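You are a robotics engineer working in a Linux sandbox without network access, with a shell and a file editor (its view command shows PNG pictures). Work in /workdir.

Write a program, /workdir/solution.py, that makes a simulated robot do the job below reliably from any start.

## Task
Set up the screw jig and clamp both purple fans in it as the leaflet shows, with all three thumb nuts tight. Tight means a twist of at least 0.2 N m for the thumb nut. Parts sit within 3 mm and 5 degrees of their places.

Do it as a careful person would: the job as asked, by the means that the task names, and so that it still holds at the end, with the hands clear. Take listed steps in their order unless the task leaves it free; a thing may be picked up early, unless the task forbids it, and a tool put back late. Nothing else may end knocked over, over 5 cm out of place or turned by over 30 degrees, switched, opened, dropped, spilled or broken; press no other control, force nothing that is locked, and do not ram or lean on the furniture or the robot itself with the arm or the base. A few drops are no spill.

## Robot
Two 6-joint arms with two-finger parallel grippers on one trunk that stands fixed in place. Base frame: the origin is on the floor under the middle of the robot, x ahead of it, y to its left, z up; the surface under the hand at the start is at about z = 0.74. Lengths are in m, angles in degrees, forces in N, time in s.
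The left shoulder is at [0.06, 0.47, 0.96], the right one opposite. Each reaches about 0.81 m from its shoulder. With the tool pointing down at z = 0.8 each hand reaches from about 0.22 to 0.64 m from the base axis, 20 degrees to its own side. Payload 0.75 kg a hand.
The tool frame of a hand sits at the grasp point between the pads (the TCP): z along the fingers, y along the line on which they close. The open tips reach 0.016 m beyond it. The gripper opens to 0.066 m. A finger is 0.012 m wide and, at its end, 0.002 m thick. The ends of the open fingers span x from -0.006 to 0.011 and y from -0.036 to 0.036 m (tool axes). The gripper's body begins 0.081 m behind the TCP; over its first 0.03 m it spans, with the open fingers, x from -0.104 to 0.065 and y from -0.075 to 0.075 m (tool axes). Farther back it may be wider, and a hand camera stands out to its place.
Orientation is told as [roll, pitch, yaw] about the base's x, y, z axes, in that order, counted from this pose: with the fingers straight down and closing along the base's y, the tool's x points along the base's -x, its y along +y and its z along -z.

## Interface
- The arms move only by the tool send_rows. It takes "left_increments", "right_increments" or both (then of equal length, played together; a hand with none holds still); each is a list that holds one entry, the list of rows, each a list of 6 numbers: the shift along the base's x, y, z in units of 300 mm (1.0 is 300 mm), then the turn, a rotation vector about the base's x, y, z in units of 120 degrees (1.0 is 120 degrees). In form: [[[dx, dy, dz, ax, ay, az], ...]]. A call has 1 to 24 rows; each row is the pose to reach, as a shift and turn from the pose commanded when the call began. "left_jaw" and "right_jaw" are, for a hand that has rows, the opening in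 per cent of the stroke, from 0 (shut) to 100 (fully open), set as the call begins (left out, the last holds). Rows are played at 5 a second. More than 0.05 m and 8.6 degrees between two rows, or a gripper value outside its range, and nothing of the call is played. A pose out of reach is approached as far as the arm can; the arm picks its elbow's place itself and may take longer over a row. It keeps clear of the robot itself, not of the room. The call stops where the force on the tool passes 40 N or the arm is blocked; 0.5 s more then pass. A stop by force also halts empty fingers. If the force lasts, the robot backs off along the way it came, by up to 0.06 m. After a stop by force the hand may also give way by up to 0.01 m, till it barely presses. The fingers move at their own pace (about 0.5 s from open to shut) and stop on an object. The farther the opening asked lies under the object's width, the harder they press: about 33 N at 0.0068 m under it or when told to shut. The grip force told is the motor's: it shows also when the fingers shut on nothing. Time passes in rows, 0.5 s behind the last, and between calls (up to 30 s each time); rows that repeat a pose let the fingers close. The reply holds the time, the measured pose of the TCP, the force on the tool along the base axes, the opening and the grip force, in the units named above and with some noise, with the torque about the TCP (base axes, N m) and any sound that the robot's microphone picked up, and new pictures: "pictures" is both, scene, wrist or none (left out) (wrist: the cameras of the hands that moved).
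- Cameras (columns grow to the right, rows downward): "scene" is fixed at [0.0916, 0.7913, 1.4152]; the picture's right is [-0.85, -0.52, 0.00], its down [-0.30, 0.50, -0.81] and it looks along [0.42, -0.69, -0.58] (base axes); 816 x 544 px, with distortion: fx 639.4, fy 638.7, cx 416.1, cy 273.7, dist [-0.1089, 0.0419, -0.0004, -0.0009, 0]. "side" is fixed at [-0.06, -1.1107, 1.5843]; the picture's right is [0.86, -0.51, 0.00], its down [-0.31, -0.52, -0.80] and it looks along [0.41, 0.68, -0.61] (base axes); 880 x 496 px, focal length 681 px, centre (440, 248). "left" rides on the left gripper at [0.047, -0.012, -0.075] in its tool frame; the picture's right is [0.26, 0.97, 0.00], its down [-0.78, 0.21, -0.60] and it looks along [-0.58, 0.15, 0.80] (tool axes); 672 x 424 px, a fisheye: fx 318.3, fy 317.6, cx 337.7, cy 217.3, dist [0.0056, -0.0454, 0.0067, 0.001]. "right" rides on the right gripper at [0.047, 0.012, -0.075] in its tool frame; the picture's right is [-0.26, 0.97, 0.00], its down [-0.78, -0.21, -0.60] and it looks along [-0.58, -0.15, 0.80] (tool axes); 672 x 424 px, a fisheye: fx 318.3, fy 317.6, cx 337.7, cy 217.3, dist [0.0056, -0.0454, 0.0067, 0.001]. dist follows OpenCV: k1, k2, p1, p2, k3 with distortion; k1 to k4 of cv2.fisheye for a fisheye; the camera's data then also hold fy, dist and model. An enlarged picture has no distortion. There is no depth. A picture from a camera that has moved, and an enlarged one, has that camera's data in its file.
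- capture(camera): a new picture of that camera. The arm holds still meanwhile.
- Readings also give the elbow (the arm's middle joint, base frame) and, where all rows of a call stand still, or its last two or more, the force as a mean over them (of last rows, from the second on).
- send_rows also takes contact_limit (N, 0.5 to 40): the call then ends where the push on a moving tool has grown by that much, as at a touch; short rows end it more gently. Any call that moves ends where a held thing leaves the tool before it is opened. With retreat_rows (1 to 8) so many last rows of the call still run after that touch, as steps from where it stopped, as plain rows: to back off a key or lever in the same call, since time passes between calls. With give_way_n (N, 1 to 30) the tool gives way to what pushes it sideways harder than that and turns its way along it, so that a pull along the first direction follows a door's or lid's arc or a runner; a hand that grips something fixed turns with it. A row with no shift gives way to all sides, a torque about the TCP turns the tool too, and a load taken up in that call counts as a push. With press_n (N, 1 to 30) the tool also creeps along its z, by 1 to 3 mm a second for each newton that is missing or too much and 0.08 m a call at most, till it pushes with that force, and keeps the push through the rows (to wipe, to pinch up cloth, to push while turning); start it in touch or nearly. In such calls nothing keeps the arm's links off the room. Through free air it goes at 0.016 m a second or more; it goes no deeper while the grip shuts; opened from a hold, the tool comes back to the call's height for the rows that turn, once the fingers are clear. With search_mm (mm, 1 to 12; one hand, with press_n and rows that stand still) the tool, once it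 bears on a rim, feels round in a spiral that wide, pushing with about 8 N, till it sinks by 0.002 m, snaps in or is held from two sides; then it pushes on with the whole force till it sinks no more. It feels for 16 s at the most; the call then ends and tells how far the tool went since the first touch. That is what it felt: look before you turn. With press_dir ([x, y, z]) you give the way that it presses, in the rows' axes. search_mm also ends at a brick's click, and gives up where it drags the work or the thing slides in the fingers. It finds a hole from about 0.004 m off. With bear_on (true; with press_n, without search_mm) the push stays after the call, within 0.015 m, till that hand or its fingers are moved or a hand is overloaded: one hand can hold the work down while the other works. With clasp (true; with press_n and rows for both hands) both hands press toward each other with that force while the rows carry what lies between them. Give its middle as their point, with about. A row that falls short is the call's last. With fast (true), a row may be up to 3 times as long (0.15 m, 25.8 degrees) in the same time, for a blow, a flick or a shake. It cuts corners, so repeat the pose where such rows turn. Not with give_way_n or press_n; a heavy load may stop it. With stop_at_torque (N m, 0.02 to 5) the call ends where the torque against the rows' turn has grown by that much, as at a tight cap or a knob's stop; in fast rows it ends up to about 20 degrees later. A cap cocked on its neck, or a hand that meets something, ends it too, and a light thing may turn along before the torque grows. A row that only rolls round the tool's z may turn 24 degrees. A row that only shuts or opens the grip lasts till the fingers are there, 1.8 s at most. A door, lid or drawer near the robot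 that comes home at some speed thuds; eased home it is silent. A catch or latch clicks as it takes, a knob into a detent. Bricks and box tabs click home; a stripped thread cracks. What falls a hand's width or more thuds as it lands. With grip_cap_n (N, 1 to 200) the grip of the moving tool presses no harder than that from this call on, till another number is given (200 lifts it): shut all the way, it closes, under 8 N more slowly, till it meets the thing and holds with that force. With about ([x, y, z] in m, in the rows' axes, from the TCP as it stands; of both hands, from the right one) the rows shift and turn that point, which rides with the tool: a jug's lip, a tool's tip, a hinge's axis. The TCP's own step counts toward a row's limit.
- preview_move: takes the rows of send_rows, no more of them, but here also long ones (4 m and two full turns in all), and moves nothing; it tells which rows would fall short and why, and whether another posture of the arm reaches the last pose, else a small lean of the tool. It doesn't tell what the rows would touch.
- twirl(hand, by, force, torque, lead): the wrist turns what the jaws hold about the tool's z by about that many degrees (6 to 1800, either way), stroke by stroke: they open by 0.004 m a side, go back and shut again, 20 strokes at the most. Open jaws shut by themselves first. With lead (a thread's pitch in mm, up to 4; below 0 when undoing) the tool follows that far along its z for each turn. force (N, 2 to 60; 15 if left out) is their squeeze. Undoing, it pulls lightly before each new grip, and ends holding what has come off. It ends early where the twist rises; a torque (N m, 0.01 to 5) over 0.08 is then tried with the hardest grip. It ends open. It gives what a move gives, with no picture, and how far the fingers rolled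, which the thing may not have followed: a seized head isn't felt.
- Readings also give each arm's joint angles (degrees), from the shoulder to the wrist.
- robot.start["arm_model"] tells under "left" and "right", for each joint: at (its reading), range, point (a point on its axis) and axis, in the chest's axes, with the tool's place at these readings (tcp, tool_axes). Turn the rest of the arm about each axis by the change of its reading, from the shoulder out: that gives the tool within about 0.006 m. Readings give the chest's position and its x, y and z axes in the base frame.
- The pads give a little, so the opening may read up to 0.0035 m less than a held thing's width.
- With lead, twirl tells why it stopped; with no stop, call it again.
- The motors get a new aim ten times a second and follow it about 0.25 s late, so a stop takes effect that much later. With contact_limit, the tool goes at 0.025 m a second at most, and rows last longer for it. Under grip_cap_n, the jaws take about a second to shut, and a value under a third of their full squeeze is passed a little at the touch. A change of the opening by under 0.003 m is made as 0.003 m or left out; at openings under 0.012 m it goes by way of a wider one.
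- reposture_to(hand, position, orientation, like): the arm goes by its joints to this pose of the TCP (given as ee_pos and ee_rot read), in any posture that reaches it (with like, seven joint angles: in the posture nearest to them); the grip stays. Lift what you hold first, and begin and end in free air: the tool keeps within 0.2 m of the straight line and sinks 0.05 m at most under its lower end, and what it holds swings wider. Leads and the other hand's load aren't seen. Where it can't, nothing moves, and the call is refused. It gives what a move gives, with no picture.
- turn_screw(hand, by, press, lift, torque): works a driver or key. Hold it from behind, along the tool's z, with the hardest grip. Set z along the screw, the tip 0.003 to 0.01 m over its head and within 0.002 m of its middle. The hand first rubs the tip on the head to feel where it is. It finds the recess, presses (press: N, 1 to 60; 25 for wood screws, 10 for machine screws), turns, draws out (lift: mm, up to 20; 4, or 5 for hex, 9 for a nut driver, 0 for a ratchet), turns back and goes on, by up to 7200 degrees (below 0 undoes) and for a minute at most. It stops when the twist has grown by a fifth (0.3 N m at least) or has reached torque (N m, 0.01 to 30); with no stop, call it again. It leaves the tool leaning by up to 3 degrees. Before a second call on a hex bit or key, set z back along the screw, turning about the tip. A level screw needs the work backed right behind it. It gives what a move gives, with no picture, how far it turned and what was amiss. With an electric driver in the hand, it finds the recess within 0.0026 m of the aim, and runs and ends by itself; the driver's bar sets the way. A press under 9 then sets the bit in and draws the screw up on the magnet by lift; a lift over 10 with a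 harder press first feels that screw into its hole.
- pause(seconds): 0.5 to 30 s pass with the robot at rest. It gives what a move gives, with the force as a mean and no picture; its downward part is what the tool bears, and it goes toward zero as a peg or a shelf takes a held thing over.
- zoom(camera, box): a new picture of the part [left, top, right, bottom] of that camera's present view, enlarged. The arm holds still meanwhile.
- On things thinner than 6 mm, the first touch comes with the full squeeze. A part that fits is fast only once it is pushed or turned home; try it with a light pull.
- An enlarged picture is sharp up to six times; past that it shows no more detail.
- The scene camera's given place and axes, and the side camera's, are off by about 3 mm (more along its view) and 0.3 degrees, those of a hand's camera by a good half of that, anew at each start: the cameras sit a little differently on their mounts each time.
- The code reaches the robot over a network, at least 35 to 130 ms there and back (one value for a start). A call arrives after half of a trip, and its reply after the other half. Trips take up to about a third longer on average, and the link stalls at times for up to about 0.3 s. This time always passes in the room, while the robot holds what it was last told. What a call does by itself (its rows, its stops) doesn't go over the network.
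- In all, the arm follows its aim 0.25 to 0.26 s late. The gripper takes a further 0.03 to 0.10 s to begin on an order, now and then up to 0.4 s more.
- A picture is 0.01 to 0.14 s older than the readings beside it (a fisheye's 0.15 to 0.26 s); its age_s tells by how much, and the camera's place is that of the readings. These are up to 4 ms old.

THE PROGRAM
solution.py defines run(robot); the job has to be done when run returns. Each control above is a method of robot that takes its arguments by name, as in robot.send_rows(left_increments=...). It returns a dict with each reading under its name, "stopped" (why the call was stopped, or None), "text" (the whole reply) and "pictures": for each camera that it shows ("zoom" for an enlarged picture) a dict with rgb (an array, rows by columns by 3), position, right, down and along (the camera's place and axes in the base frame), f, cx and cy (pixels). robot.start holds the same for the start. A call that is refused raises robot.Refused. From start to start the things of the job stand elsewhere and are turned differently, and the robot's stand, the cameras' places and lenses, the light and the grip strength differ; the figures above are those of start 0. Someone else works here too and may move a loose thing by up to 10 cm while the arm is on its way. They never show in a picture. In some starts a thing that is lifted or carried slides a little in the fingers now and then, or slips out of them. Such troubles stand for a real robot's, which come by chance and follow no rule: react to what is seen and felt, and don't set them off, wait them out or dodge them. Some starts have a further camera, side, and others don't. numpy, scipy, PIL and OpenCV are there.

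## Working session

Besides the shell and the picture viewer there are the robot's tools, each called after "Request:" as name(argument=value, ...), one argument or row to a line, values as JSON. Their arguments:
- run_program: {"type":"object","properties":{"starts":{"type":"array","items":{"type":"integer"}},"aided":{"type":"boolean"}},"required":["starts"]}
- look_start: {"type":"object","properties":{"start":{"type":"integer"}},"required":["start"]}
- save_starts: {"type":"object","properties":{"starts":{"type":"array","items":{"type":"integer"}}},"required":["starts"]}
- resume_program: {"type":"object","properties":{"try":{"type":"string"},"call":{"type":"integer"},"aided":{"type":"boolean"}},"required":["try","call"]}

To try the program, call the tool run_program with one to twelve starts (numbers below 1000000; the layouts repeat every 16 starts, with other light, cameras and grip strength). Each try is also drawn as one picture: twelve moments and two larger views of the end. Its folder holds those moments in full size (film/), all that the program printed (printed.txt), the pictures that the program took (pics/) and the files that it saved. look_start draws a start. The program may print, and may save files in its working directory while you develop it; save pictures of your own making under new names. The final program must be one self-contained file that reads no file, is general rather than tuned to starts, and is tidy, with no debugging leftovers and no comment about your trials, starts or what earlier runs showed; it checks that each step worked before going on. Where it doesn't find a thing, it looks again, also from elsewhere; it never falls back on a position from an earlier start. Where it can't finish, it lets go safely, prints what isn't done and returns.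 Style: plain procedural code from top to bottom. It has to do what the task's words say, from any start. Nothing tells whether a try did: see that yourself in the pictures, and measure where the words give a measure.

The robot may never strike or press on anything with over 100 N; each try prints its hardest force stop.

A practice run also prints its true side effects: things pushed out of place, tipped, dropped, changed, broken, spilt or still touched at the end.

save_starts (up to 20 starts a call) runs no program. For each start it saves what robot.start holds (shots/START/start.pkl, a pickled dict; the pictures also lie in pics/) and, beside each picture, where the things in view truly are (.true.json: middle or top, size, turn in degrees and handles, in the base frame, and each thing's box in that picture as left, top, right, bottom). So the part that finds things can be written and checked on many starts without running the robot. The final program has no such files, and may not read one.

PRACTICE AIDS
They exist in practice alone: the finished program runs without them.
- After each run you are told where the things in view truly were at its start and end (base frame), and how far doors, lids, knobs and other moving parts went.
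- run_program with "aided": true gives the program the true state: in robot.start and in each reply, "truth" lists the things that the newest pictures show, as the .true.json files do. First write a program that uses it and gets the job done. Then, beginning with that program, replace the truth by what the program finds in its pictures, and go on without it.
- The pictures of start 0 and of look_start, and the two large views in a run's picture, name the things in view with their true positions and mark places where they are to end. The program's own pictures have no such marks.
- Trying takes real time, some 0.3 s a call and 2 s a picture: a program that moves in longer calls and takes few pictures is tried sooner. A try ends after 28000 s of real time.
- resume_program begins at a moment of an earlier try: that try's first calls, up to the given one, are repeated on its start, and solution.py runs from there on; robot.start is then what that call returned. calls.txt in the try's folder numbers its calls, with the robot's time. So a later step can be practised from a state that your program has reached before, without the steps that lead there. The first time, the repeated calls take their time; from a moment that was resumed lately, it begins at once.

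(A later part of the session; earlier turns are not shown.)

```bash
cd /workdir && cat src/00*.py 2>/dev/null; cat src/10_geometry.py src/20_shapes.py
```

```text
"""Sets up the screw jig and clamps both fans in it, in the order of the leaflet.

Lengths are in millimetres and poses are 4 x 4 matrices. Both arms are calibrated against the
jig plate. Every part is then located with a hand camera, picked, measured again in the fingers,
put in its place and checked there.
"""
import itertools

import cv2
import numpy as np
from scipy import ndimage
from scipy.spatial import ConvexHull
from scipy.spatial.transform import Rotation

# ---------------------------------------------------------------- poses

norm = np.linalg.norm


def make_pose(axes, place):
    pose = np.eye(4)
    pose[:3, :3], pose[:3, 3] = axes, place
    return pose


def shift(x, y, z):
    return make_pose(np.eye(3), (x, y, z))


def turn(axis, degrees):
    """A turn about x, y or z."""
    i, j = {'x': (1, 2), 'y': (2, 0), 'z': (0, 1)}[axis]
    pose = np.eye(4)
    pose[i, i] = pose[j, j] = np.cos(np.radians(degrees))
    pose[j, i] = np.sin(np.radians(degrees))
    pose[i, j] = -pose[j, i]
    return pose


def invert(pose):
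    return make_pose(pose[:3, :3].T, -pose[:3, 3] @ pose[:3, :3])


def apply(pose, points):
    return np.asarray(points, float) @ pose[:3, :3].T + pose[:3, 3]


def from_twist(twist, centre=np.zeros(3)):
    """The motion that turns about centre by twist[3:] (degrees) and shifts by twist[:3]."""
    axes = Rotation.from_rotvec(twist[3:], degrees=True).as_matrix()
    return make_pose(axes, twist[:3] + centre - axes @ centre)


def to_twist(motion, centre=np.zeros(3)):
    return np.r_[apply(motion, centre) - centre, Rotation.from_matrix(motion[:3, :3]).as_rotvec(degrees=True)]


def difference(goal, pose):
    """The shift and turn, in the room's axes, that bring pose to goal."""
    return to_twist(goal @ invert(pose), pose[:3, 3])


def frame_rates(frames, point):
    """How a point shifts and turns with a twist of each of the frames that carry it."""
    axes = np.array([frame[:3, :3].T for frame in frames])
    levers = point - np.array([frame[:3, 3] for frame in frames])[:, None]
    return np.block([[axes, 0 * axes], [np.radians(np.cross(axes, levers)), axes]]).reshape(-1, 6).T


def angle_between(a, b):
    return np.degrees(np.arccos(np.clip(a @ b / norm(a) / norm(b), -1, 1)))


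def bearing(vector):
    return np.degrees(np.arctan2(vector[1], vector[0]))


def wrap(degrees):
    return (degrees + 180) % 360 - 180


# ---------------------------------------------------------------- shapes
# A shape is a union of convex solids. Each row of its 'edges' holds a point, the edge's
# direction, the normals of the two faces that meet there, and the edge's sort.

SOFT, SHARP, PRINTED = 0, 1, 2
SIDES = 64


def box(xs, ys, zs):
    return np.array(list(itertools.product(xs, ys, zs)), float)


def lathe(profile, x=0, y=0):
    """A round solid from (radius, height) pairs."""
    a = np.arange(SIDES) * 2 * np.pi / SIDES
    return np.vstack([np.c_[x + r * np.cos(a), y + r * np.sin(a), np.full(SIDES, z)] for r, z in profile])


def post(x, y, radius, height):
    return lathe([(radius, 0), (radius, height - 1), (radius - 1, height)], x, y)


def rounded_bar(xs, half_width, z0, z1, radius):
    a = (np.arange(SIDES) + 0.5) * 2 * np.pi / SIDES
    y = radius * np.cos(a) + np.sign(np.cos(a)) * (half_width - radius)
    z = radius * np.sin(a) + np.where(np.sin(a) > 0, z1 - radius, z0 + radius)
    return np.vstack([np.c_[np.full(SIDES, x), y, z] for x in xs])


def stroke(corners, sort=SHARP, facing=1):
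    """Marks along a chain of points on a level face."""
    a, b = np.array(corners[:-1], float), np.array(corners[1:], float)
    return np.c_[a, b, np.tile([0, 0, facing, 0, 0, facing, sort], (len(a), 1))]


def circle(x, y, z, radius, sort=SHARP, facing=1):
    points = lathe([(radius, z)], x, y)
    return stroke(np.vstack([points, points[:1]]), sort, facing)


def bores(places, height):
    return [circle(x, y, z, r, facing=f) for x, y, r in places for z, f in ((0, -1), (height, 1))]


def hull_edges(points):
    hull = ConvexHull(points)
    face, k = np.divmod(np.arange(hull.simplices.size), 3)
    other = hull.neighbors[face, k]
    n1, n2 = hull.equations[face, :3], hull.equations[other, :3]
    bend = (n1 * n2).sum(1)
    ends = [points[hull.simplices[face, (k + i) % 3]] for i in (1, 2)]
    return np.c_[ends[0], ends[1], n1, n2, bend < 0.8][(face < other) & (bend < 0.99999)]


def sample_edges(edges, step):
    length = norm(edges[:, 3:6] - edges[:, :3], axis=1)
    count = np.ceil(length / step).astype(int)
    share = np.concatenate([(np.arange(n) + 0.5) / n for n in count])[:, None]
    rows = np.repeat(edges, count, axis=0)
    along = rows[:, 3:6] - rows[:, :3]
    return np.c_[rows[:, :3] + share * along, along / np.repeat(length, count)[:, None], rows[:, 6:]]


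def depth_outside(planes, points):
    """How far the points lie outside a solid (below zero: inside)."""
    return (points @ planes[:, :3].T + planes[:, 3]).max(-1)


def make_shape(colour, solids, marks=(), step=0.5):
    coarse = [solid[::4] if len(solid) > SIDES else solid for solid in solids]
    planes = [np.unique(ConvexHull(solid).equations.round(5), axis=0) for solid in coarse]
    edges = [sample_edges(mark, step) for mark in marks]
    for i, solid in enumerate(solids):
        rows = sample_edges(hull_edges(solid), step)
        for other in planes[:i] + planes[i + 1:]:
            rows = rows[depth_outside(other, rows[:, :3]) > 0.05]
        edges.append(rows)
    edges = np.vstack(edges)
    corners = np.vstack(coarse)
    cloud = np.vstack([corners] + [sample_edges(hull_edges(solid), 3)[:, :3] for solid in coarse])
    cloud = cloud[np.unique((cloud / 1.5).round(), axis=0, return_index=True)[1]]
    low, high = corners.min(0), corners.max(0)
    return {'colour': colour, 'planes': planes, 'cloud': cloud, 'low': low, 'high': high,
            'edges': edges[np.random.default_rng(0).permutation(len(edges))],
            'middle': (low + high) / 2, 'radius': norm(corners - (low + high) / 2, axis=1).max(),
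            'balls': [(solid.mean(0), norm(solid - solid.mean(0), axis=1).max()) for solid in coarse]}


def plate_shape():
    solids = [box((-145, 145), (-125, 125), (-16, 0)), post(0, 55, 4, 64.7), post(0, 69, 2, 49.5)]
    marks = []
    for side in (-1, 1):
        solids += [post(118 * side, -61.5, 4, 57), post(37.8 * side, -61.5, 3, 12),
                   post(86.2 * side, -61.5, 3, 12), post(75 * side, -96.5, 3, 12)]
        x = 62.1 * side + 0.35
        marks += [circle(24.7 * side, 92.3, 0, 6.3), circle(99.3 * side, 92.3, 0, 6.3), circle(x, 55, 0, 44.7, PRINTED),
                  stroke([(x - 17.9, 12, 0), (x - 17.9, -87, 0), (x + 17.9, -87, 0), (x + 17.9, 12, 0)], PRINTED)]
    return make_shape('white', solids, marks, 1)


def fan_shape():
    """The head's middle is the origin; the handle lies along -x. The grey end shows too faintly to be matched."""
    solids = [lathe([(44.5, 1.2), (45.8, 2.3), (46.3, 4), (45.8, 5.7), (44.5, 6.8)]),
              lathe([(42.4, 0), (40.8, 22), (38.9, 34.5), (37.2, 37.3), (32.2, 39.8), (15.2, 42.2)]),
              rounded_bar((-122.6, -38), 18, 6.1, 31.8, 6.1), rounded_bar((-126, -122.6), 17.6, 6.5, 31.4, 5.7),
              rounded_bar((-143, -126), 16.6, 13, 23, 4)]
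    marks = [circle(-116.1, y, 31.8, 0.75) for y in (-10.5, 10.5)] + [circle(0, 0, 42.2, 15.2)]
    marks += [stroke([(x, -3.2, 31.8), (x, 3.2, 31.8)]) for x in (-58, -55.1)]
    shape = make_shape('purple', solids, marks, 1)
    return dict(shape, edges=shape['edges'][shape['edges'][:, 0] > -122.7])


def finger_shape(side):
    """The inner face of the tip lies at y = 0."""
    def section(z, xs, ys):
        return box(xs, np.multiply(ys, side), (z,))
    knuckle = section(-36.5, (-20, 19), (4.9, 24.3))
    root = section(-49.5, (-30, 30), (6, 26))
    shape = make_shape('black', [np.vstack([section(15.5, (-1.5, 8.35), (-0.24, 1.36)), knuckle]),
                                 np.vstack([knuckle, root, section(-60, (-29, 28), (6, 26))]),
                                 box((-21, 21), (6 * side, 26 * side), (-80, -60))])
    return dict(shape, edges=shape['edges'][shape['edges'][:, 2] > -22])


def palm_shape(side):
    """Rail, wrist and the two blocks that stand out from the hand."""
    return make_shape('black', [box((-24, 24), (-76, 76), (-106, -78)), box((-32, 32), (-28, 28), (-215, -106)),
                                box((24, 66), (-12 * side - 14, -12 * side + 14), (-100, -73)),
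                                box((-112, -32), (-23, 23), (-142, -96))], step=20)


SHAPES = {
    'plate': plate_shape(),
    'leaflet': make_shape('white', [np.vstack([box((0, 290), (-210, 210), (0,)), box((144,), (-210, 210), (272,))])], step=20),
    'rack': make_shape('blue', [box((-87.5, 87.5), (-35, 35), (0, 12))], step=1),
    'pin': make_shape('white', [lathe([(4.8, 0), (6, 1.2), (6, 38.8), (4.8, 40)])]),
    'saddle': make_shape('orange', [box((-30, -18.7), (-11, 11), (0, 17.6)), box((18.7, 30), (-11, 11), (0, 17.6)),
                                    box((-18.7, 18.7), (-11, 11), (0, 5.5))],
                         bores([(-24.2, 0, 3.35), (24.2, 0, 3.35)], 17.6)),
    'tail stop': make_shape('yellow', [box((-90, 90), (-8, 8), (0, 19.6))], bores([(-75, 0, 3.4), (75, 0, 3.4)], 19.6)),
    'fan': fan_shape(),
    'sleeve': make_shape('white', [lathe([(10, 0), (10, 32.5)])]),
    'bridge': make_shape('blue', [box((-133, 133), (-15, 15), (0, 10))],
                         bores([(x * s, 0, r) for x, r in ((118, 4.3), (72.5, 4.6), (51.5, 4.6)) for s in (-1, 1)], 10)),
    'bush': make_shape('brass', [lathe([(3.9, 0), (4.4, 0.5), (4.4, 9.5)]), lathe([(7.5, 9.5), (7.5, 19.5)])],
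                       [circle(0, 0, 19.5, 4.95)]),
    'clamp bar': make_shape('red', [box((-80, 80), (-21, 21), (0, 8))], bores([(0, 0, 4.5), (0, 14, 2.7), (0, -14, 2.7)], 8)),
    'nut': make_shape('black', [lathe([(9, 0), (9, 4.8)]), lathe([(14.15, 4.8), (14.15, 16)])], [circle(0, 0, 16, 4.3)]),
    'finger+': finger_shape(1), 'finger-': finger_shape(-1),
    'left palm': palm_shape(1), 'right palm': palm_shape(-1),
}


def thing_at(kind, pose):
    return {'kind': kind, 'pose': pose}


def middle(thing):
    return apply(thing['pose'], SHAPES[thing['kind']]['middle'])


def hand_things(hand, tool, gap):
    return [thing_at('finger+', tool @ shift(0, gap / 2, 0)), thing_at('finger-', tool @ shift(0, -gap / 2, 0)),
            thing_at(hand + ' palm', tool)]


def clearance(movers, things, enough=15.0):
    """The least distance between two groups of things, up to enough."""
    least = enough
    for mover, thing in itertools.product(movers, things):
        if norm(middle(mover) - middle(thing)) > SHAPES[mover['kind']]['radius'] + SHAPES[thing['kind']]['radius'] + least:
            continue
        for a, b in ((mover, thing), (thing, mover)):
            shape = SHAPES[b['kind']]
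            points = apply(invert(b['pose']) @ a['pose'], SHAPES[a['kind']]['cloud'])
            points = points[((points > shape['low'] - least) & (points < shape['high'] + least)).all(1)]
            if len(points):
                least = min(least, *(depth_outside(planes, points).min() for planes in shape['planes']))
        if least < 0:
            break
    return least


def first_hit(eye, points, things, swell=-0.3):
    """Where the lines of sight to the points first meet a thing: 0 at the eye, 1 at the point."""
    nearest = np.full(len(points), np.inf)
    for thing in things:
        shape, inward = SHAPES[thing['kind']], invert(thing['pose'])
        start = apply(inward, eye)
        rays = apply(inward, points) - start
        units = rays / norm(rays, axis=1)[:, None]
        for planes, (centre, radius) in zip(shape['planes'], shape['balls']):
            ahead = units @ (centre - start)
            close = np.flatnonzero(((centre - start) ** 2).sum() - np.maximum(ahead, 0) ** 2 < (radius + 1) ** 2)
            if len(close):
                rate = rays[close] @ planes[:, :3].T + 1e-12
                cross = (swell - planes[:, :3] @ start - planes[:, 3]) / rate
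                enter, leave = np.where(rate < 0, cross, 0).max(1), np.where(rate > 0, cross, np.inf).min(1)
                nearest[close] = np.minimum(nearest[close], np.where(enter < leave, enter, np.inf))
    return nearest
```

```bash
cd /workdir && cat src/30_vision.py
```

```text
# ---------------------------------------------------------------- fitting shapes to pictures
# A view is a picture with its camera's pose in the room and the hand's own shapes.

HUES = {'red': (-20, 13, 0.28), 'orange': (10, 43, 0.28), 'yellow': (36, 72, 0.2), 'brass': (24, 122, 0.26),
        'blue': (204, 238, 0.25), 'purple': (248, 315, 0.16), 'table': (135, 182, 0.24)}
RANDOM = np.random.default_rng(0)


def project(view, points):
    x, y, z = np.moveaxis(apply(invert(view['pose']), points), -1, 0)
    if view.get('model') == 'fisheye':
        radius = np.hypot(x, y) + 1e-9
        off_axis = np.minimum(np.arctan2(radius, z), 1.3)
        scale = off_axis * np.polyval([*view['dist'][3::-1], 1], off_axis ** 2) / radius
    else:
        scale = 1 / np.maximum(z, 1)
    return np.stack([x * scale * view['f'] + view['cx'], y * scale * view.get('fy', view['f']) + view['cy']], -1)


def sight_lines(view, pixels):
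    """Unit vectors in the room's axes."""
    flat = (pixels - np.array([view['cx'], view['cy']])) / [view['f'], view.get('fy', view['f'])]
    radius = norm(flat, axis=-1, keepdims=True) + 1e-9
    off_axis = np.arctan(radius)
    if view.get('model') == 'fisheye':
        for _ in range(8):
            off_axis = np.minimum(radius / np.polyval([*view['dist'][3::-1], 1], off_axis ** 2), 1.3)
    return np.concatenate([flat / radius * np.sin(off_axis), np.cos(off_axis)], -1) @ view['pose'][:3, :3].T


def on_level(view, pixels, height):
    eye, lines = view['pose'][:3, 3], sight_lines(view, pixels)
    return eye + lines * (height - eye[2]) / np.minimum(lines[..., 2:], -0.01)


def in_picture(view, pixels):
    inside = ((pixels > 4) & (pixels < np.array(view['rgb'].shape[1::-1]) - 5)).all(-1)
    if view.get('model') == 'fisheye':
        inside &= norm(pixels - [view['cx'], view['cy']], axis=-1) < 0.98 * view['f']
    return inside


def lookup(image, pixels):
    columns = np.clip(pixels[..., 0] + 0.5, 0, image.shape[1] - 1).astype(int)
    return image[np.clip(pixels[..., 1] + 0.5, 0, image.shape[0] - 1).astype(int), columns]


def tint(view, colour):
    """For each pixel, how far it has this colour (0 to 1)."""
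    def above(values, limit, width):
        return np.clip((values - limit) / width + 0.5, 0, 1)
    smooth = cv2.GaussianBlur(view['rgb'].astype(np.float32) / 255, (0, 0), 0.8)
    hue, saturation, value = cv2.split(cv2.cvtColor(smooth, cv2.COLOR_RGB2HSV))
    if colour == 'white':
        return above(-saturation, -0.21, 0.08) * above(value, 0.33, 0.12)
    if colour == 'black':
        return above(-saturation * value, -0.065, 0.03) * above(-value, -0.55, 0.1)
    low, high, least = HUES[colour]
    off = np.abs(wrap(hue - (low + high) / 2))
    return above(-off, (low - high) / 2, 6) * above(saturation + 0.5 * np.maximum(value - 0.85, 0), least, 0.08)


def pixel_rates(view, points):
    """The points' pixels, and how these change as the points move along x, y and z."""
    pixels = project(view, points)
    return pixels, np.stack([(project(view, points + 0.01 * axis) - pixels) / 0.01 for axis in np.eye(3)], -1)


def outline(view, things, others, spacing=3):
    """The edges of the things that the view should show: point, direction, way out of the silhouette, sort."""
    eye, rows = view['pose'][:3, 3], []
    for thing in things:
        edges, axes = SHAPES[thing['kind']]['edges'], thing['pose'][:3, :3]
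        to_eye = apply(invert(thing['pose']), eye) - edges[:, :3]
        front1, front2 = (edges[:, 6:9] * to_eye).sum(1) > 0, (edges[:, 9:12] * to_eye).sum(1) > 0
        shown = (front1 != front2) | (front1 & (edges[:, 12] != SOFT))
        edges, contour = edges[shown], (front1 != front2)[shown, None]
        outward = contour * (edges[:, 6:9] + edges[:, 9:12]) @ axes.T
        rows.append(np.c_[apply(thing['pose'], edges[:, :3]), edges[:, 3:6] @ axes.T, outward, edges[:, 12]])
    rows = np.vstack(rows)
    rows = rows[np.argsort(~rows[:, 6:9].any(1), kind='stable')]
    pixels = project(view, rows[:, :3])
    kept = np.flatnonzero(in_picture(view, pixels))
    rows = rows[kept[np.unique(pixels[kept] // spacing @ [1, 1000], return_index=True)[1]]]
    hiders = [other for other in view['hand'] if all(other is not thing for thing in things)]
    rows = rows[(first_hit(eye, rows[:, :3], things + others) > 1) & (first_hit(eye, rows[:, :3], hiders, 0.7) > 1)]
    across = np.cross(rows[:, 3:6], rows[:, :3] - eye)
    across *= (np.sign((across * rows[:, 6:9]).sum(1)) / (norm(across, axis=1) + 1e-9))[:, None]
    rows[:, 6:9] = across * np.isinf(first_hit(eye, rows[:, :3] + 0.8 * across, things))[:, None]
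    return rows


def linearise(view, rows, centre, basis):
    """Pixels, normals and silhouette sides of the edges, and how the pixels follow each twist of the basis."""
    pixels, rates = pixel_rates(view, rows[:, :3])
    normals = np.einsum('nij,nj->ni', rates, rows[:, 3:6])[:, ::-1] * [-1, 1]
    normals /= norm(normals, axis=1)[:, None] + 1e-9
    sides = np.sign(np.einsum('ni,nij,nj->n', normals, rates, rows[:, 6:9]))
    motions = basis[:3].T + np.cross(np.radians(basis[3:].T), (rows[:, :3] - centre)[:, None])
    return pixels, normals, sides, np.einsum('nij,nkj->nik', rates, motions)


def moved(things, motion):
    return [thing_at(thing['kind'], motion @ thing['pose']) for thing in things]


def cue_maps(view, colour, low, high, scale):
    """Directed edge strength and colour slope in a part of the picture."""
    crop = cv2.resize(view['rgb'][low[1]:high[1], low[0]:high[0]], None, fx=scale, fy=scale, interpolation=cv2.INTER_AREA)
    smooth = cv2.GaussianBlur(np.sqrt(crop.astype(np.float32) + 12) * 20, (0, 0), 0.8)
    gx, gy = cv2.Sobel(smooth, cv2.CV_32F, 1, 0) / 8, cv2.Sobel(smooth, cv2.CV_32F, 0, 1) / 8
    cos2, sin2 = (gx * gx - gy * gy).mean(2), (2 * gx * gy).mean(2)
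    strength = 3 * (np.hypot(cos2, sin2) + 25)
    share = tint({'rgb': crop}, colour)
    return cv2.merge([cos2 / strength, sin2 / strength,
                      cv2.Sobel(share, cv2.CV_32F, 1, 0) / -8, cv2.Sobel(share, cv2.CV_32F, 0, 1) / -8])


def search(view, things, others, centre, basis):
    """A random search that narrows down on the best agreement of edges and colour."""
    guess, spread, maps = np.zeros(basis.shape[1]), np.eye(basis.shape[1]), None
    for step in range(9):
        motion = from_twist(basis @ guess, centre)
        if step % 3 == 0:
            rows = outline(view, moved(things, motion), others)
            rows, drawn_at = rows[RANDOM.permutation(len(rows))[:240]], motion
        if len(rows) < 8:
            break
        now = motion @ invert(drawn_at)
        edges = np.c_[apply(now, rows[:, :3]), rows[:, 3:6] @ now[:3, :3].T, rows[:, 6:9] @ now[:3, :3].T]
        pixels, normals, sides, rates = linearise(view, edges, apply(motion, centre), basis)
        doubt = np.sqrt(np.mean(np.einsum('ni,nik,kl,njl,nj->n', normals, rates, spread, rates, normals)))
        if maps is None:
            low = np.maximum(pixels.min(0) - 4 * doubt - 15, 0).astype(int)
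            scale = min(1, max(0.3, 9 / doubt))
            maps = cue_maps(view, SHAPES[things[0]['kind']]['colour'], low, (pixels.max(0) + 4 * doubt + 15).astype(int), scale)
        blur = np.clip(0.45 * doubt * scale, 0.7, 12)
        weights = np.c_[normals[:, 0] ** 2 - normals[:, 1] ** 2, 2 * normals.prod(1), normals * sides[:, None]]
        tries = RANDOM.standard_normal((600, len(guess))) @ np.linalg.cholesky(spread).T
        tries[0] = 0
        places = (pixels - low + 0.5 + np.tensordot(tries, rates, (1, 2))) * scale - 0.5
        places = places.astype(np.float32)
        cues = cv2.remap(cv2.GaussianBlur(maps, (0, 0), blur), places[..., 0], places[..., 1], cv2.INTER_LINEAR)
        scores = cues.reshape(600, -1) @ weights.ravel() * (1 + blur) / len(rows) - 0.004 * ((guess + tries) ** 2).sum(1)
        best = tries[np.argsort(-scores)[:20]]
        guess = guess + best[0]
        spread = 0.6 * (best - best[0]).T @ (best - best[0]) / 20 + 0.05 * spread
    return guess


def edge_offsets(view, pixels, normals, printed, reach):
    """How far along each normal the nearest clear edge or printed line lies, and how clear it is."""
    steps = np.arange(-2 * reach - 8, 2 * reach + 9) / 2
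    profiles = 0
    for side in (-1, 0, 1):
        places = (pixels + side * normals[:, ::-1] * [1, -1])[:, None] + steps[:, None] * normals[:, None]
        places = places.astype(np.float32)
        profiles = profiles + cv2.remap(view['rgb'], places[..., 0], places[..., 1], cv2.INTER_LINEAR,
                                        borderMode=cv2.BORDER_REPLICATE) / 3
    grey = profiles.mean(2)
    ridge = 6 * ndimage.gaussian_filter1d(grey, 2, 1, 2) - np.abs(ndimage.gaussian_filter1d(grey, 2, 1, 1))
    slope = 2 * np.sqrt((ndimage.gaussian_filter1d(profiles, 1.4, 1, 1) ** 2).mean(2))
    strength = np.where(printed[:, None], ridge, slope)
    before, here, after = strength[:, 5:-7], strength[:, 6:-6], strength[:, 7:-5]
    scores = ((here >= before) & (here > after) & (here > 2.5)) * np.sqrt(np.abs(here)) * np.exp(-(steps[6:-6] / reach) ** 2)
    pick = np.arange(len(pixels)), scores.argmax(1)
    a, b, c = before[pick], here[pick], after[pick]
    return steps[6:-6][pick[1]] + 0.25 * (a - c) / np.minimum(a - 2 * b + c, -1e-6), (scores[pick] > 0) * b * b / (b * b + 36)


def doubt_about(thing, frame, sigmas):
    """The covariance of a thing's twist, from six standard deviations along and about a frame's axes."""
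    columns = frame_rates([frame], middle(thing)) * sigmas
    return columns @ columns.T


def fit(view, things, others, doubt):
    """Moves the things together, within the doubt about the first one, till their edges lie on the picture's."""
    centre, basis = middle(things[0]), np.linalg.cholesky(doubt + 1e-8 * np.eye(6))
    guess = search(view, things, others, centre, basis)
    result = {'motion': np.eye(4), 'share': 0.0, 'count': 0, 'surprise': 0.0}
    for reach in (6, 4, 3, 2, 2):
        motion = from_twist(basis @ guess, centre)
        rows = outline(view, moved(things, motion), others)
        if len(rows) < 8:
            return result
        pixels, normals, _, rates = linearise(view, rows, apply(motion, centre), basis)
        offsets, clear = edge_offsets(view, pixels, normals, rows[:, 9] == PRINTED, reach)
        rates, change = np.einsum('ni,nik->nk', normals, rates), np.zeros(6)
        for width in np.array([0.7, 0.5, 0.35, 0.35]) * reach:
            weights = clear / (1 + ((offsets - rates @ change) / width) ** 2) ** 2
            knowledge = rates.T @ (rates * weights[:, None])
            change = np.linalg.solve(knowledge + np.eye(6), rates.T @ (weights * offsets) - guess)
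        guess = guess + change
    agree = (np.abs(offsets - rates @ change) < 1) & (clear > 0.2)
    motion = from_twist(basis @ guess, centre)
    return {'motion': motion, 'share': agree.mean(), 'count': agree.sum(), 'surprise': norm(guess),
            'centre': apply(motion, centre), 'covariance': basis @ np.linalg.inv(knowledge + np.eye(6)) @ basis.T}


def overlap(view, thing, others):
    """How well the thing's silhouette matches its colour in the picture, and how much of it is in view."""
    shape, eye = SHAPES[thing['kind']], view['pose'][:3, 3]
    corners = project(view, apply(thing['pose'], shape['cloud']))
    low, high = corners.min(0), corners.max(0)
    rim = 3 + 0.15 * (high - low).min()
    pixels = np.stack(np.meshgrid(*np.linspace(low - rim, high + rim, 48).T), -1).reshape(-1, 2)
    points = eye + sight_lines(view, pixels)
    own = first_hit(eye, points, [thing], 0)
    covered = np.isfinite(own)
    free = in_picture(view, pixels) & np.isinf(first_hit(eye, points, view['hand'], 1))
    if (covered & free).sum() < 20:
        return 0.0, 0.0
    alike = [other for other in others if SHAPES[other['kind']]['colour'] == shape['colour']]
    free &= np.where(covered, first_hit(eye, points, others) >= own, np.isinf(first_hit(eye, points, alike, 1)))
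    near = ndimage.binary_dilation(covered.reshape(48, 48), iterations=5).ravel()
    coloured = lookup(tint(view, shape['colour']), pixels) > 0.5
    match = (covered & coloured & free).sum() / max(1, ((covered | coloured & near) & free).sum())
    return match, (covered & free).sum() / covered.sum()



def best_fit(view, things, others, doubt, enough=0.8, tries=3):
    results = []
    while len(results) < tries and not any(result['share'] > enough for result in results):
        results.append(fit(view, things, others, doubt))
    return max(results, key=lambda result: result['share'] * result['count'])
```

```bash
cd /workdir && cat src/40_arms.py src/50_motion.py
```

```text
# ---------------------------------------------------------------- the arms and their errors
# An arm's errors are a twist for each of its seven frames, a local twist of the tool, and the
# flex of each joint under the hand's weight. A Kalman filter learns them from the plate.

HANDS = ('left', 'right')
SIDE = {'left': 1, 'right': -1}
ARMS = {hand: {} for hand in HANDS}
JOINT_AXES = 'zyyxyx'
JOINT_COLUMNS = [6 * i + 3 + 'xyz'.index(axis) for i, axis in enumerate(JOINT_AXES)]
LIMITS = np.array([(-170, 170), (-95, 69), (-72, 85), (-168, 168), (-100, 120), (-168, 168)]).T
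STOPS = LIMITS + np.outer((-1, 1), (4, 0.8, 2, 8, 3, 8))
FLANGE = shift(200, 0, 0) @ turn('y', 90)
LINKS = [np.eye(4), shift(59.55, 0, 300), shift(300, 0, 0), np.eye(4), np.eye(4), FLANGE]
UPPER_ARM, FOREARM, ELBOW_SET = np.hypot(59.55, 300), 300, np.degrees(np.arctan2(59.55, 300))
DOWN = np.diag([-1.0, 1, -1, 1])
LOCAL, FLEX = slice(42, 48), slice(48, 54)
LOCAL_DOUBT = np.array([0.4, 0.4, 0.4, 0.08, 0.08, 0.08])


def shoulder_of(hand):
    return shift(60, 470 * SIDE[hand], 960)


def chain(base, links, joints):
    frames = [base]
    for axis, link, angle in zip(JOINT_AXES, links, joints):
        frames.append(frames[-1] @ turn(axis, angle) @ link)
    return frames


def joint_rates(frames, point):
    return frame_rates(frames, point)[:, JOINT_COLUMNS]


def read_frames(hand, joints):
    """The arm as its motors tell it."""
    return chain(shoulder_of(hand), LINKS, joints)


def joint_loads(hand, joints):
    frames = read_frames(hand, joints)
    return -joint_rates(frames, apply(frames[6], (0, 0, -100)))[2] / 5


def true_frames(hand, joints):
    arm = ARMS[hand]
    return chain(arm['base'], arm['links'], joints + arm['errors'][FLEX] * joint_loads(hand, joints))


def set_errors(hand, errors):
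    twists = [from_twist(twist) for twist in errors[:48].reshape(8, 6)]
    links = [link @ twist for link, twist in zip(LINKS, twists[1:])]
    links[5] = links[5] @ twists[7]
    ARMS[hand].update(errors=errors, base=shoulder_of(hand) @ twists[0], links=links)


def forget_errors(hand):
    doubts = np.r_[20, 20, 4, 0.3, 0.3, 0, np.tile([1, 1, 1, 0.15, 0.15, 0.15], 5), 1.5, 1.5, 1.5, 0.3, 0.3, 0.3,
                   LOCAL_DOUBT, 0, 0.5, 0.5, 0.5, 0.5, 0]
    doubts[JOINT_COLUMNS] = 2.5
    ARMS[hand]['doubt'] = np.diag(doubts ** 2)
    set_errors(hand, np.zeros(54))


def error_rates(hand, joints, point):
    frames = true_frames(hand, joints)
    rates = frame_rates(frames + frames[6:], point)
    return np.c_[rates, rates[:, JOINT_COLUMNS] * joint_loads(hand, joints)]


def tool_doubt(hand, joints, point):
    rates = error_rates(hand, joints, point)
    return rates @ ARMS[hand]['doubt'] @ rates.T


def fade_local_error(hand, travel):
    """What was learnt at one posture counts for less after the joints have travelled."""
    arm, keep = ARMS[hand], np.ones(54)
    keep[LOCAL] = np.exp(-travel / 30)
    arm['doubt'] = arm['doubt'] * np.outer(keep, keep)
    arm['doubt'][LOCAL, LOCAL] += np.diag((1 - keep[LOCAL] ** 2) * LOCAL_DOUBT ** 2)
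    set_errors(hand, arm['errors'] * keep)


def learn_errors(hand, joints, tool, point, covariance):
    """Takes in a measured pose of the tool; the covariance is that of its twist about the point."""
    arm = ARMS[hand]
    before, doubt = arm['errors'], arm['doubt']
    for _ in range(4):
        rates = error_rates(hand, joints, point)
        miss = to_twist(tool @ invert(true_frames(hand, joints)[6]), point)
        gain = doubt @ rates.T @ np.linalg.inv(rates @ doubt @ rates.T + covariance)
        set_errors(hand, before + gain @ (miss + rates @ (arm['errors'] - before)))
    doubt = doubt - gain @ rates @ doubt
    arm['doubt'] = (doubt + doubt.T) / 2


def ideal_joints(tool):
    """The joints of an arm without errors for a pose counted from its shoulder, and the wrist's distance."""
    wrist = tool[:3, 3] - 200 * tool[:3, 2]
    reach = norm(wrist)
    bend = np.arccos(np.clip((reach ** 2 - UPPER_ARM ** 2 - FOREARM ** 2) / (2 * UPPER_ARM * FOREARM), -1, 1))
    lean = np.arctan2(norm(wrist[:2]), wrist[2]) - np.arctan2(FOREARM * np.sin(bend), UPPER_ARM + FOREARM * np.cos(bend))
    joints = [bearing(wrist), np.degrees(lean) - ELBOW_SET, np.degrees(bend) + ELBOW_SET - 90]
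    rest = (turn('z', joints[0]) @ turn('y', joints[1] + joints[2]))[:3, :3].T @ tool[:3, :3] @ FLANGE[:3, :3].T
    wrist_joints = np.arctan2([rest[1, 0], norm(rest[0, 1:]), rest[0, 1]], [-rest[2, 0], rest[0, 0], rest[0, 2]])
    return np.r_[joints, np.degrees(wrist_joints)], reach


def rough_joints(hand, tool):
    arm = ARMS[hand]
    joints, reach = ideal_joints(invert(arm['base']) @ tool)
    joints[1:] -= arm['errors'][JOINT_COLUMNS[1:]]
    return joints, reach


def joints_for(hand, tool):
    """The readings at which the tool truly has this pose."""
    joints = np.clip(rough_joints(hand, tool)[0], *STOPS)
    for _ in range(3):
        frames = true_frames(hand, joints)
        rates = joint_rates(frames, frames[6][:3, 3])
        change = np.linalg.solve(rates.T @ rates + 0.002 * np.eye(6), rates.T @ difference(tool, frames[6]))
        joints = np.clip(joints + change, *STOPS)
    return joints


def read_pose(hand, reply):
    axes = Rotation.from_euler('xyz', reply[hand + '_ee_rot'], degrees=True).as_matrix()
    return make_pose(axes, np.multiply(reply[hand + '_ee_pos'], 1000)) @ DOWN


def read_joints(hand, reply):
    """The joint angles, refined by the readings of the tool and the elbow."""
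    told, side = reply[hand + '_joint angles'], -SIDE[hand]
    joints = np.array([side * told[0], told[1], told[3] - 90, side * told[4], told[5], side * told[6]])
    frames = read_frames(hand, joints)
    elbow = frames[2][:3, 3]
    rates = np.vstack([joint_rates(frames, frames[6][:3, 3]), joint_rates(frames, elbow)[:3] * [1, 1, 0, 0, 0, 0], np.eye(6)])
    misses = np.r_[difference(read_pose(hand, reply), frames[6]), np.multiply(reply[hand + '_elbow'], 1000) - elbow, np.zeros(6)]
    weights = 1 / np.repeat([0.1, 0.04, 0.1, 0.04, 0.04], 3)
    return joints + np.linalg.lstsq(rates * weights[:, None], misses * weights, rcond=None)[0]

# ---------------------------------------------------------------- moving
# A joint trails its aim by a lag that depends on the way it last moved. The aims allow for
# these lags, and for a trim that takes up whatever error the readings still show.

WORLD = {}
STROKE = 66
ROW_UNITS = np.repeat([300, 120], 3)
LAGS_ON, LAGS_BACK = (-0.12, 0.21, 0, -0.08, -0.05, -0.12), (0.12, 1.4, 0.6, 0.08, 0.25, 0.14)
TURN_BACK = np.array([0.08, 0.3, 0.15, 0.1, 0.1, 0.1])
SIDEWAYS = np.array([1, 1, 0, 0, 0, 1])


def take_readings(reply):
    for hand, arm in ARMS.items():
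        if hand + '_joint angles' in reply:
            joints = read_joints(hand, reply)
            fade_local_error(hand, norm(joints - arm.get('joints', joints)))
            arm.update(joints=joints, gap=1000 * reply[hand + '_grip_width'], force=np.array(reply[hand + '_ft_force']),
                       torque=np.array(reply[hand + '_wrist_torque']))


def command(control, **arguments):
    reply = getattr(WORLD['robot'], control)(**arguments)
    take_readings(reply)
    return reply


def tool_of(hand):
    return true_frames(hand, ARMS[hand]['joints'])[6]


def aim_for(hand, joints, way):
    lags = np.where(way > 0, LAGS_ON, LAGS_BACK)
    lags[1] *= joint_loads(hand, joints)[1]
    pose = read_frames(hand, joints - lags)[6]
    return from_twist(ARMS[hand]['trim'], pose[:3, 3]) @ pose


def within_reach(hand, aim):
    """The aim, drawn in if the wrist or the shoulder cannot go that far."""
    joints = ideal_joints(invert(shoulder_of(hand)) @ aim)[0]
    if joints[1] <= STOPS[1, 1] and joints[2] >= STOPS[0, 2]:
        return aim
    rates = joint_rates(read_frames(hand, joints), apply(aim, (0, 0, -200)))[2]
    joints[2] = max(joints[2], STOPS[0, 2])
    joints[1:3] += max(joints[1] - STOPS[1, 1], 0) * np.array([-1, rates[1] / rates[2]])
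    return shift(*apply(read_frames(hand, joints)[6], (0, 0, -200)) - apply(aim, (0, 0, -200))) @ aim


def poses_between(first, last, length, angle=8):
    twist = difference(last, first)
    count = int(max(norm(twist[:3]) / length, norm(twist[3:]) / angle)) + 1
    return [from_twist(twist * (i + 1) / count, first[:3, 3]) @ first for i in range(count)]


def play(hand, aims, **options):
    """Sends aims as rows. Tells whether all of them were played."""
    arm, aims = ARMS[hand], [within_reach(hand, aim) for aim in aims]
    for first in range(0, len(aims), 20):
        rows = [(difference(aim, arm['aim']) / ROW_UNITS).tolist() for aim in aims[first:first + 20]]
        if command('send_rows', **{hand + '_increments': [rows]}, **options)['stopped']:
            arm.update(aim=read_frames(hand, arm['joints'])[6], trim=np.zeros(6))
            return False
        arm['aim'] = aims[first:first + 20][-1]
    return True


def joint_steps(hand, first, last, pace):
    """Even steps of the joints in which the tool goes about pace millimetres or 7 degrees at most."""
    poses = [read_frames(hand, joints)[6] for joints in np.linspace(first, last, 5)]
    twists = np.array([difference(b, a) for a, b in zip(poses, poses[1:])])
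    count = int(4 * max(norm(twists[:, :3], axis=1).max() / pace, norm(twists[:, 3:], axis=1).max() / 7)) + 1
    return list(np.linspace(first, last, count + 1)[1:])


def follow(hand, path, pace=40, learn=1, **options):
    """Moves through a list of joint readings. learn tells which parts of the miss at the end go into the trim."""
    arm = ARMS[hand]
    aims, last, furthest = [arm['aim']], arm['joints'], arm['joints']
    for goal in path:
        for step in joint_steps(hand, last, goal, pace):
            arm['way'] = np.where((step - furthest) * arm['way'] < -TURN_BACK, -arm['way'], arm['way'])
            furthest = np.where((step - furthest) * arm['way'] > 0, step, furthest)
            aims += poses_between(aims[-1], aim_for(hand, step, arm['way']), 44, 8.4)
        last = goal
    if not play(hand, aims[1:] + aims[-1:], **options):
        return False
    if arm['way'][1] > 0:
        reached = arm['joints'] + np.eye(6)[1] * (last[1] - furthest[1])
        miss = difference(read_frames(hand, last)[6], read_frames(hand, reached)[6])
        arm['trim'] = arm['trim'] + np.clip(miss * np.repeat([0.75, 0.5], 3) * learn, -8, 8)
    return True


def line_to(hand, goal, start=None):
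    """Joints along the straight way to a pose of the tool."""
    return [joints_for(hand, pose) for pose in poses_between(tool_of(hand) if start is None else start, goal, 15, 6)]


def set_gap(hand, gap, **options):
    play(hand, [ARMS[hand]['aim']], **{hand + '_jaw': 100 * min(gap, STROKE) / STROKE}, **options)


# ---------------------------------------------------------------- looking

def placed(view):
    """The view with its camera and fingers where the arm's present errors put them."""
    tool = true_frames(view['owner'], view['joints'])[6]
    return dict(view, tool=tool, pose=tool @ ARMS[view['owner']]['mount'], hand=hand_things(view['owner'], tool, view['gap'])[:2])


def view_of(hand, picture):
    return placed(dict(picture, owner=hand, joints=ARMS[hand]['joints'], gap=ARMS[hand]['gap']))


def look(hand):
    return view_of(hand, command('capture', camera=hand)['pictures'][hand])


def find_mount(hand, picture):
    """Corrects the camera's place on the hand by where it sees the fingers."""
    arm = ARMS[hand]
    given = make_pose(np.array([picture['right'], picture['down'], picture['along']]).T, np.multiply(picture['position'], 1000))
    mount = from_twist(to_twist(invert(read_frames(hand, arm['joints'])[6]) @ given))
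    fingers = hand_things(hand, np.eye(4), arm['gap'])[:2]
    best = best_fit(dict(picture, pose=mount, hand=[]), fingers, [], doubt_about(fingers[0], mount, (2, 2, 2, 0.03, 0.03, 0.03)))
    arm['mount'] = invert(best['motion']) @ mount
    return best['share'] > 0.5


def wake_up(robot):
    WORLD.update(robot=robot, seated=[], loose=[], fixed=[], lost=[], drift=0)
    for hand in HANDS:
        ARMS[hand].clear()
        forget_errors(hand)
    take_readings(robot.start)
    for hand, arm in ARMS.items():
        arm.update(trim=np.zeros(6), way=np.ones(6), held=None, parked=False)
        arm['aim'] = aim_for(hand, arm['joints'], arm['way'])
        find_mount(hand, robot.start['pictures'][hand])
```

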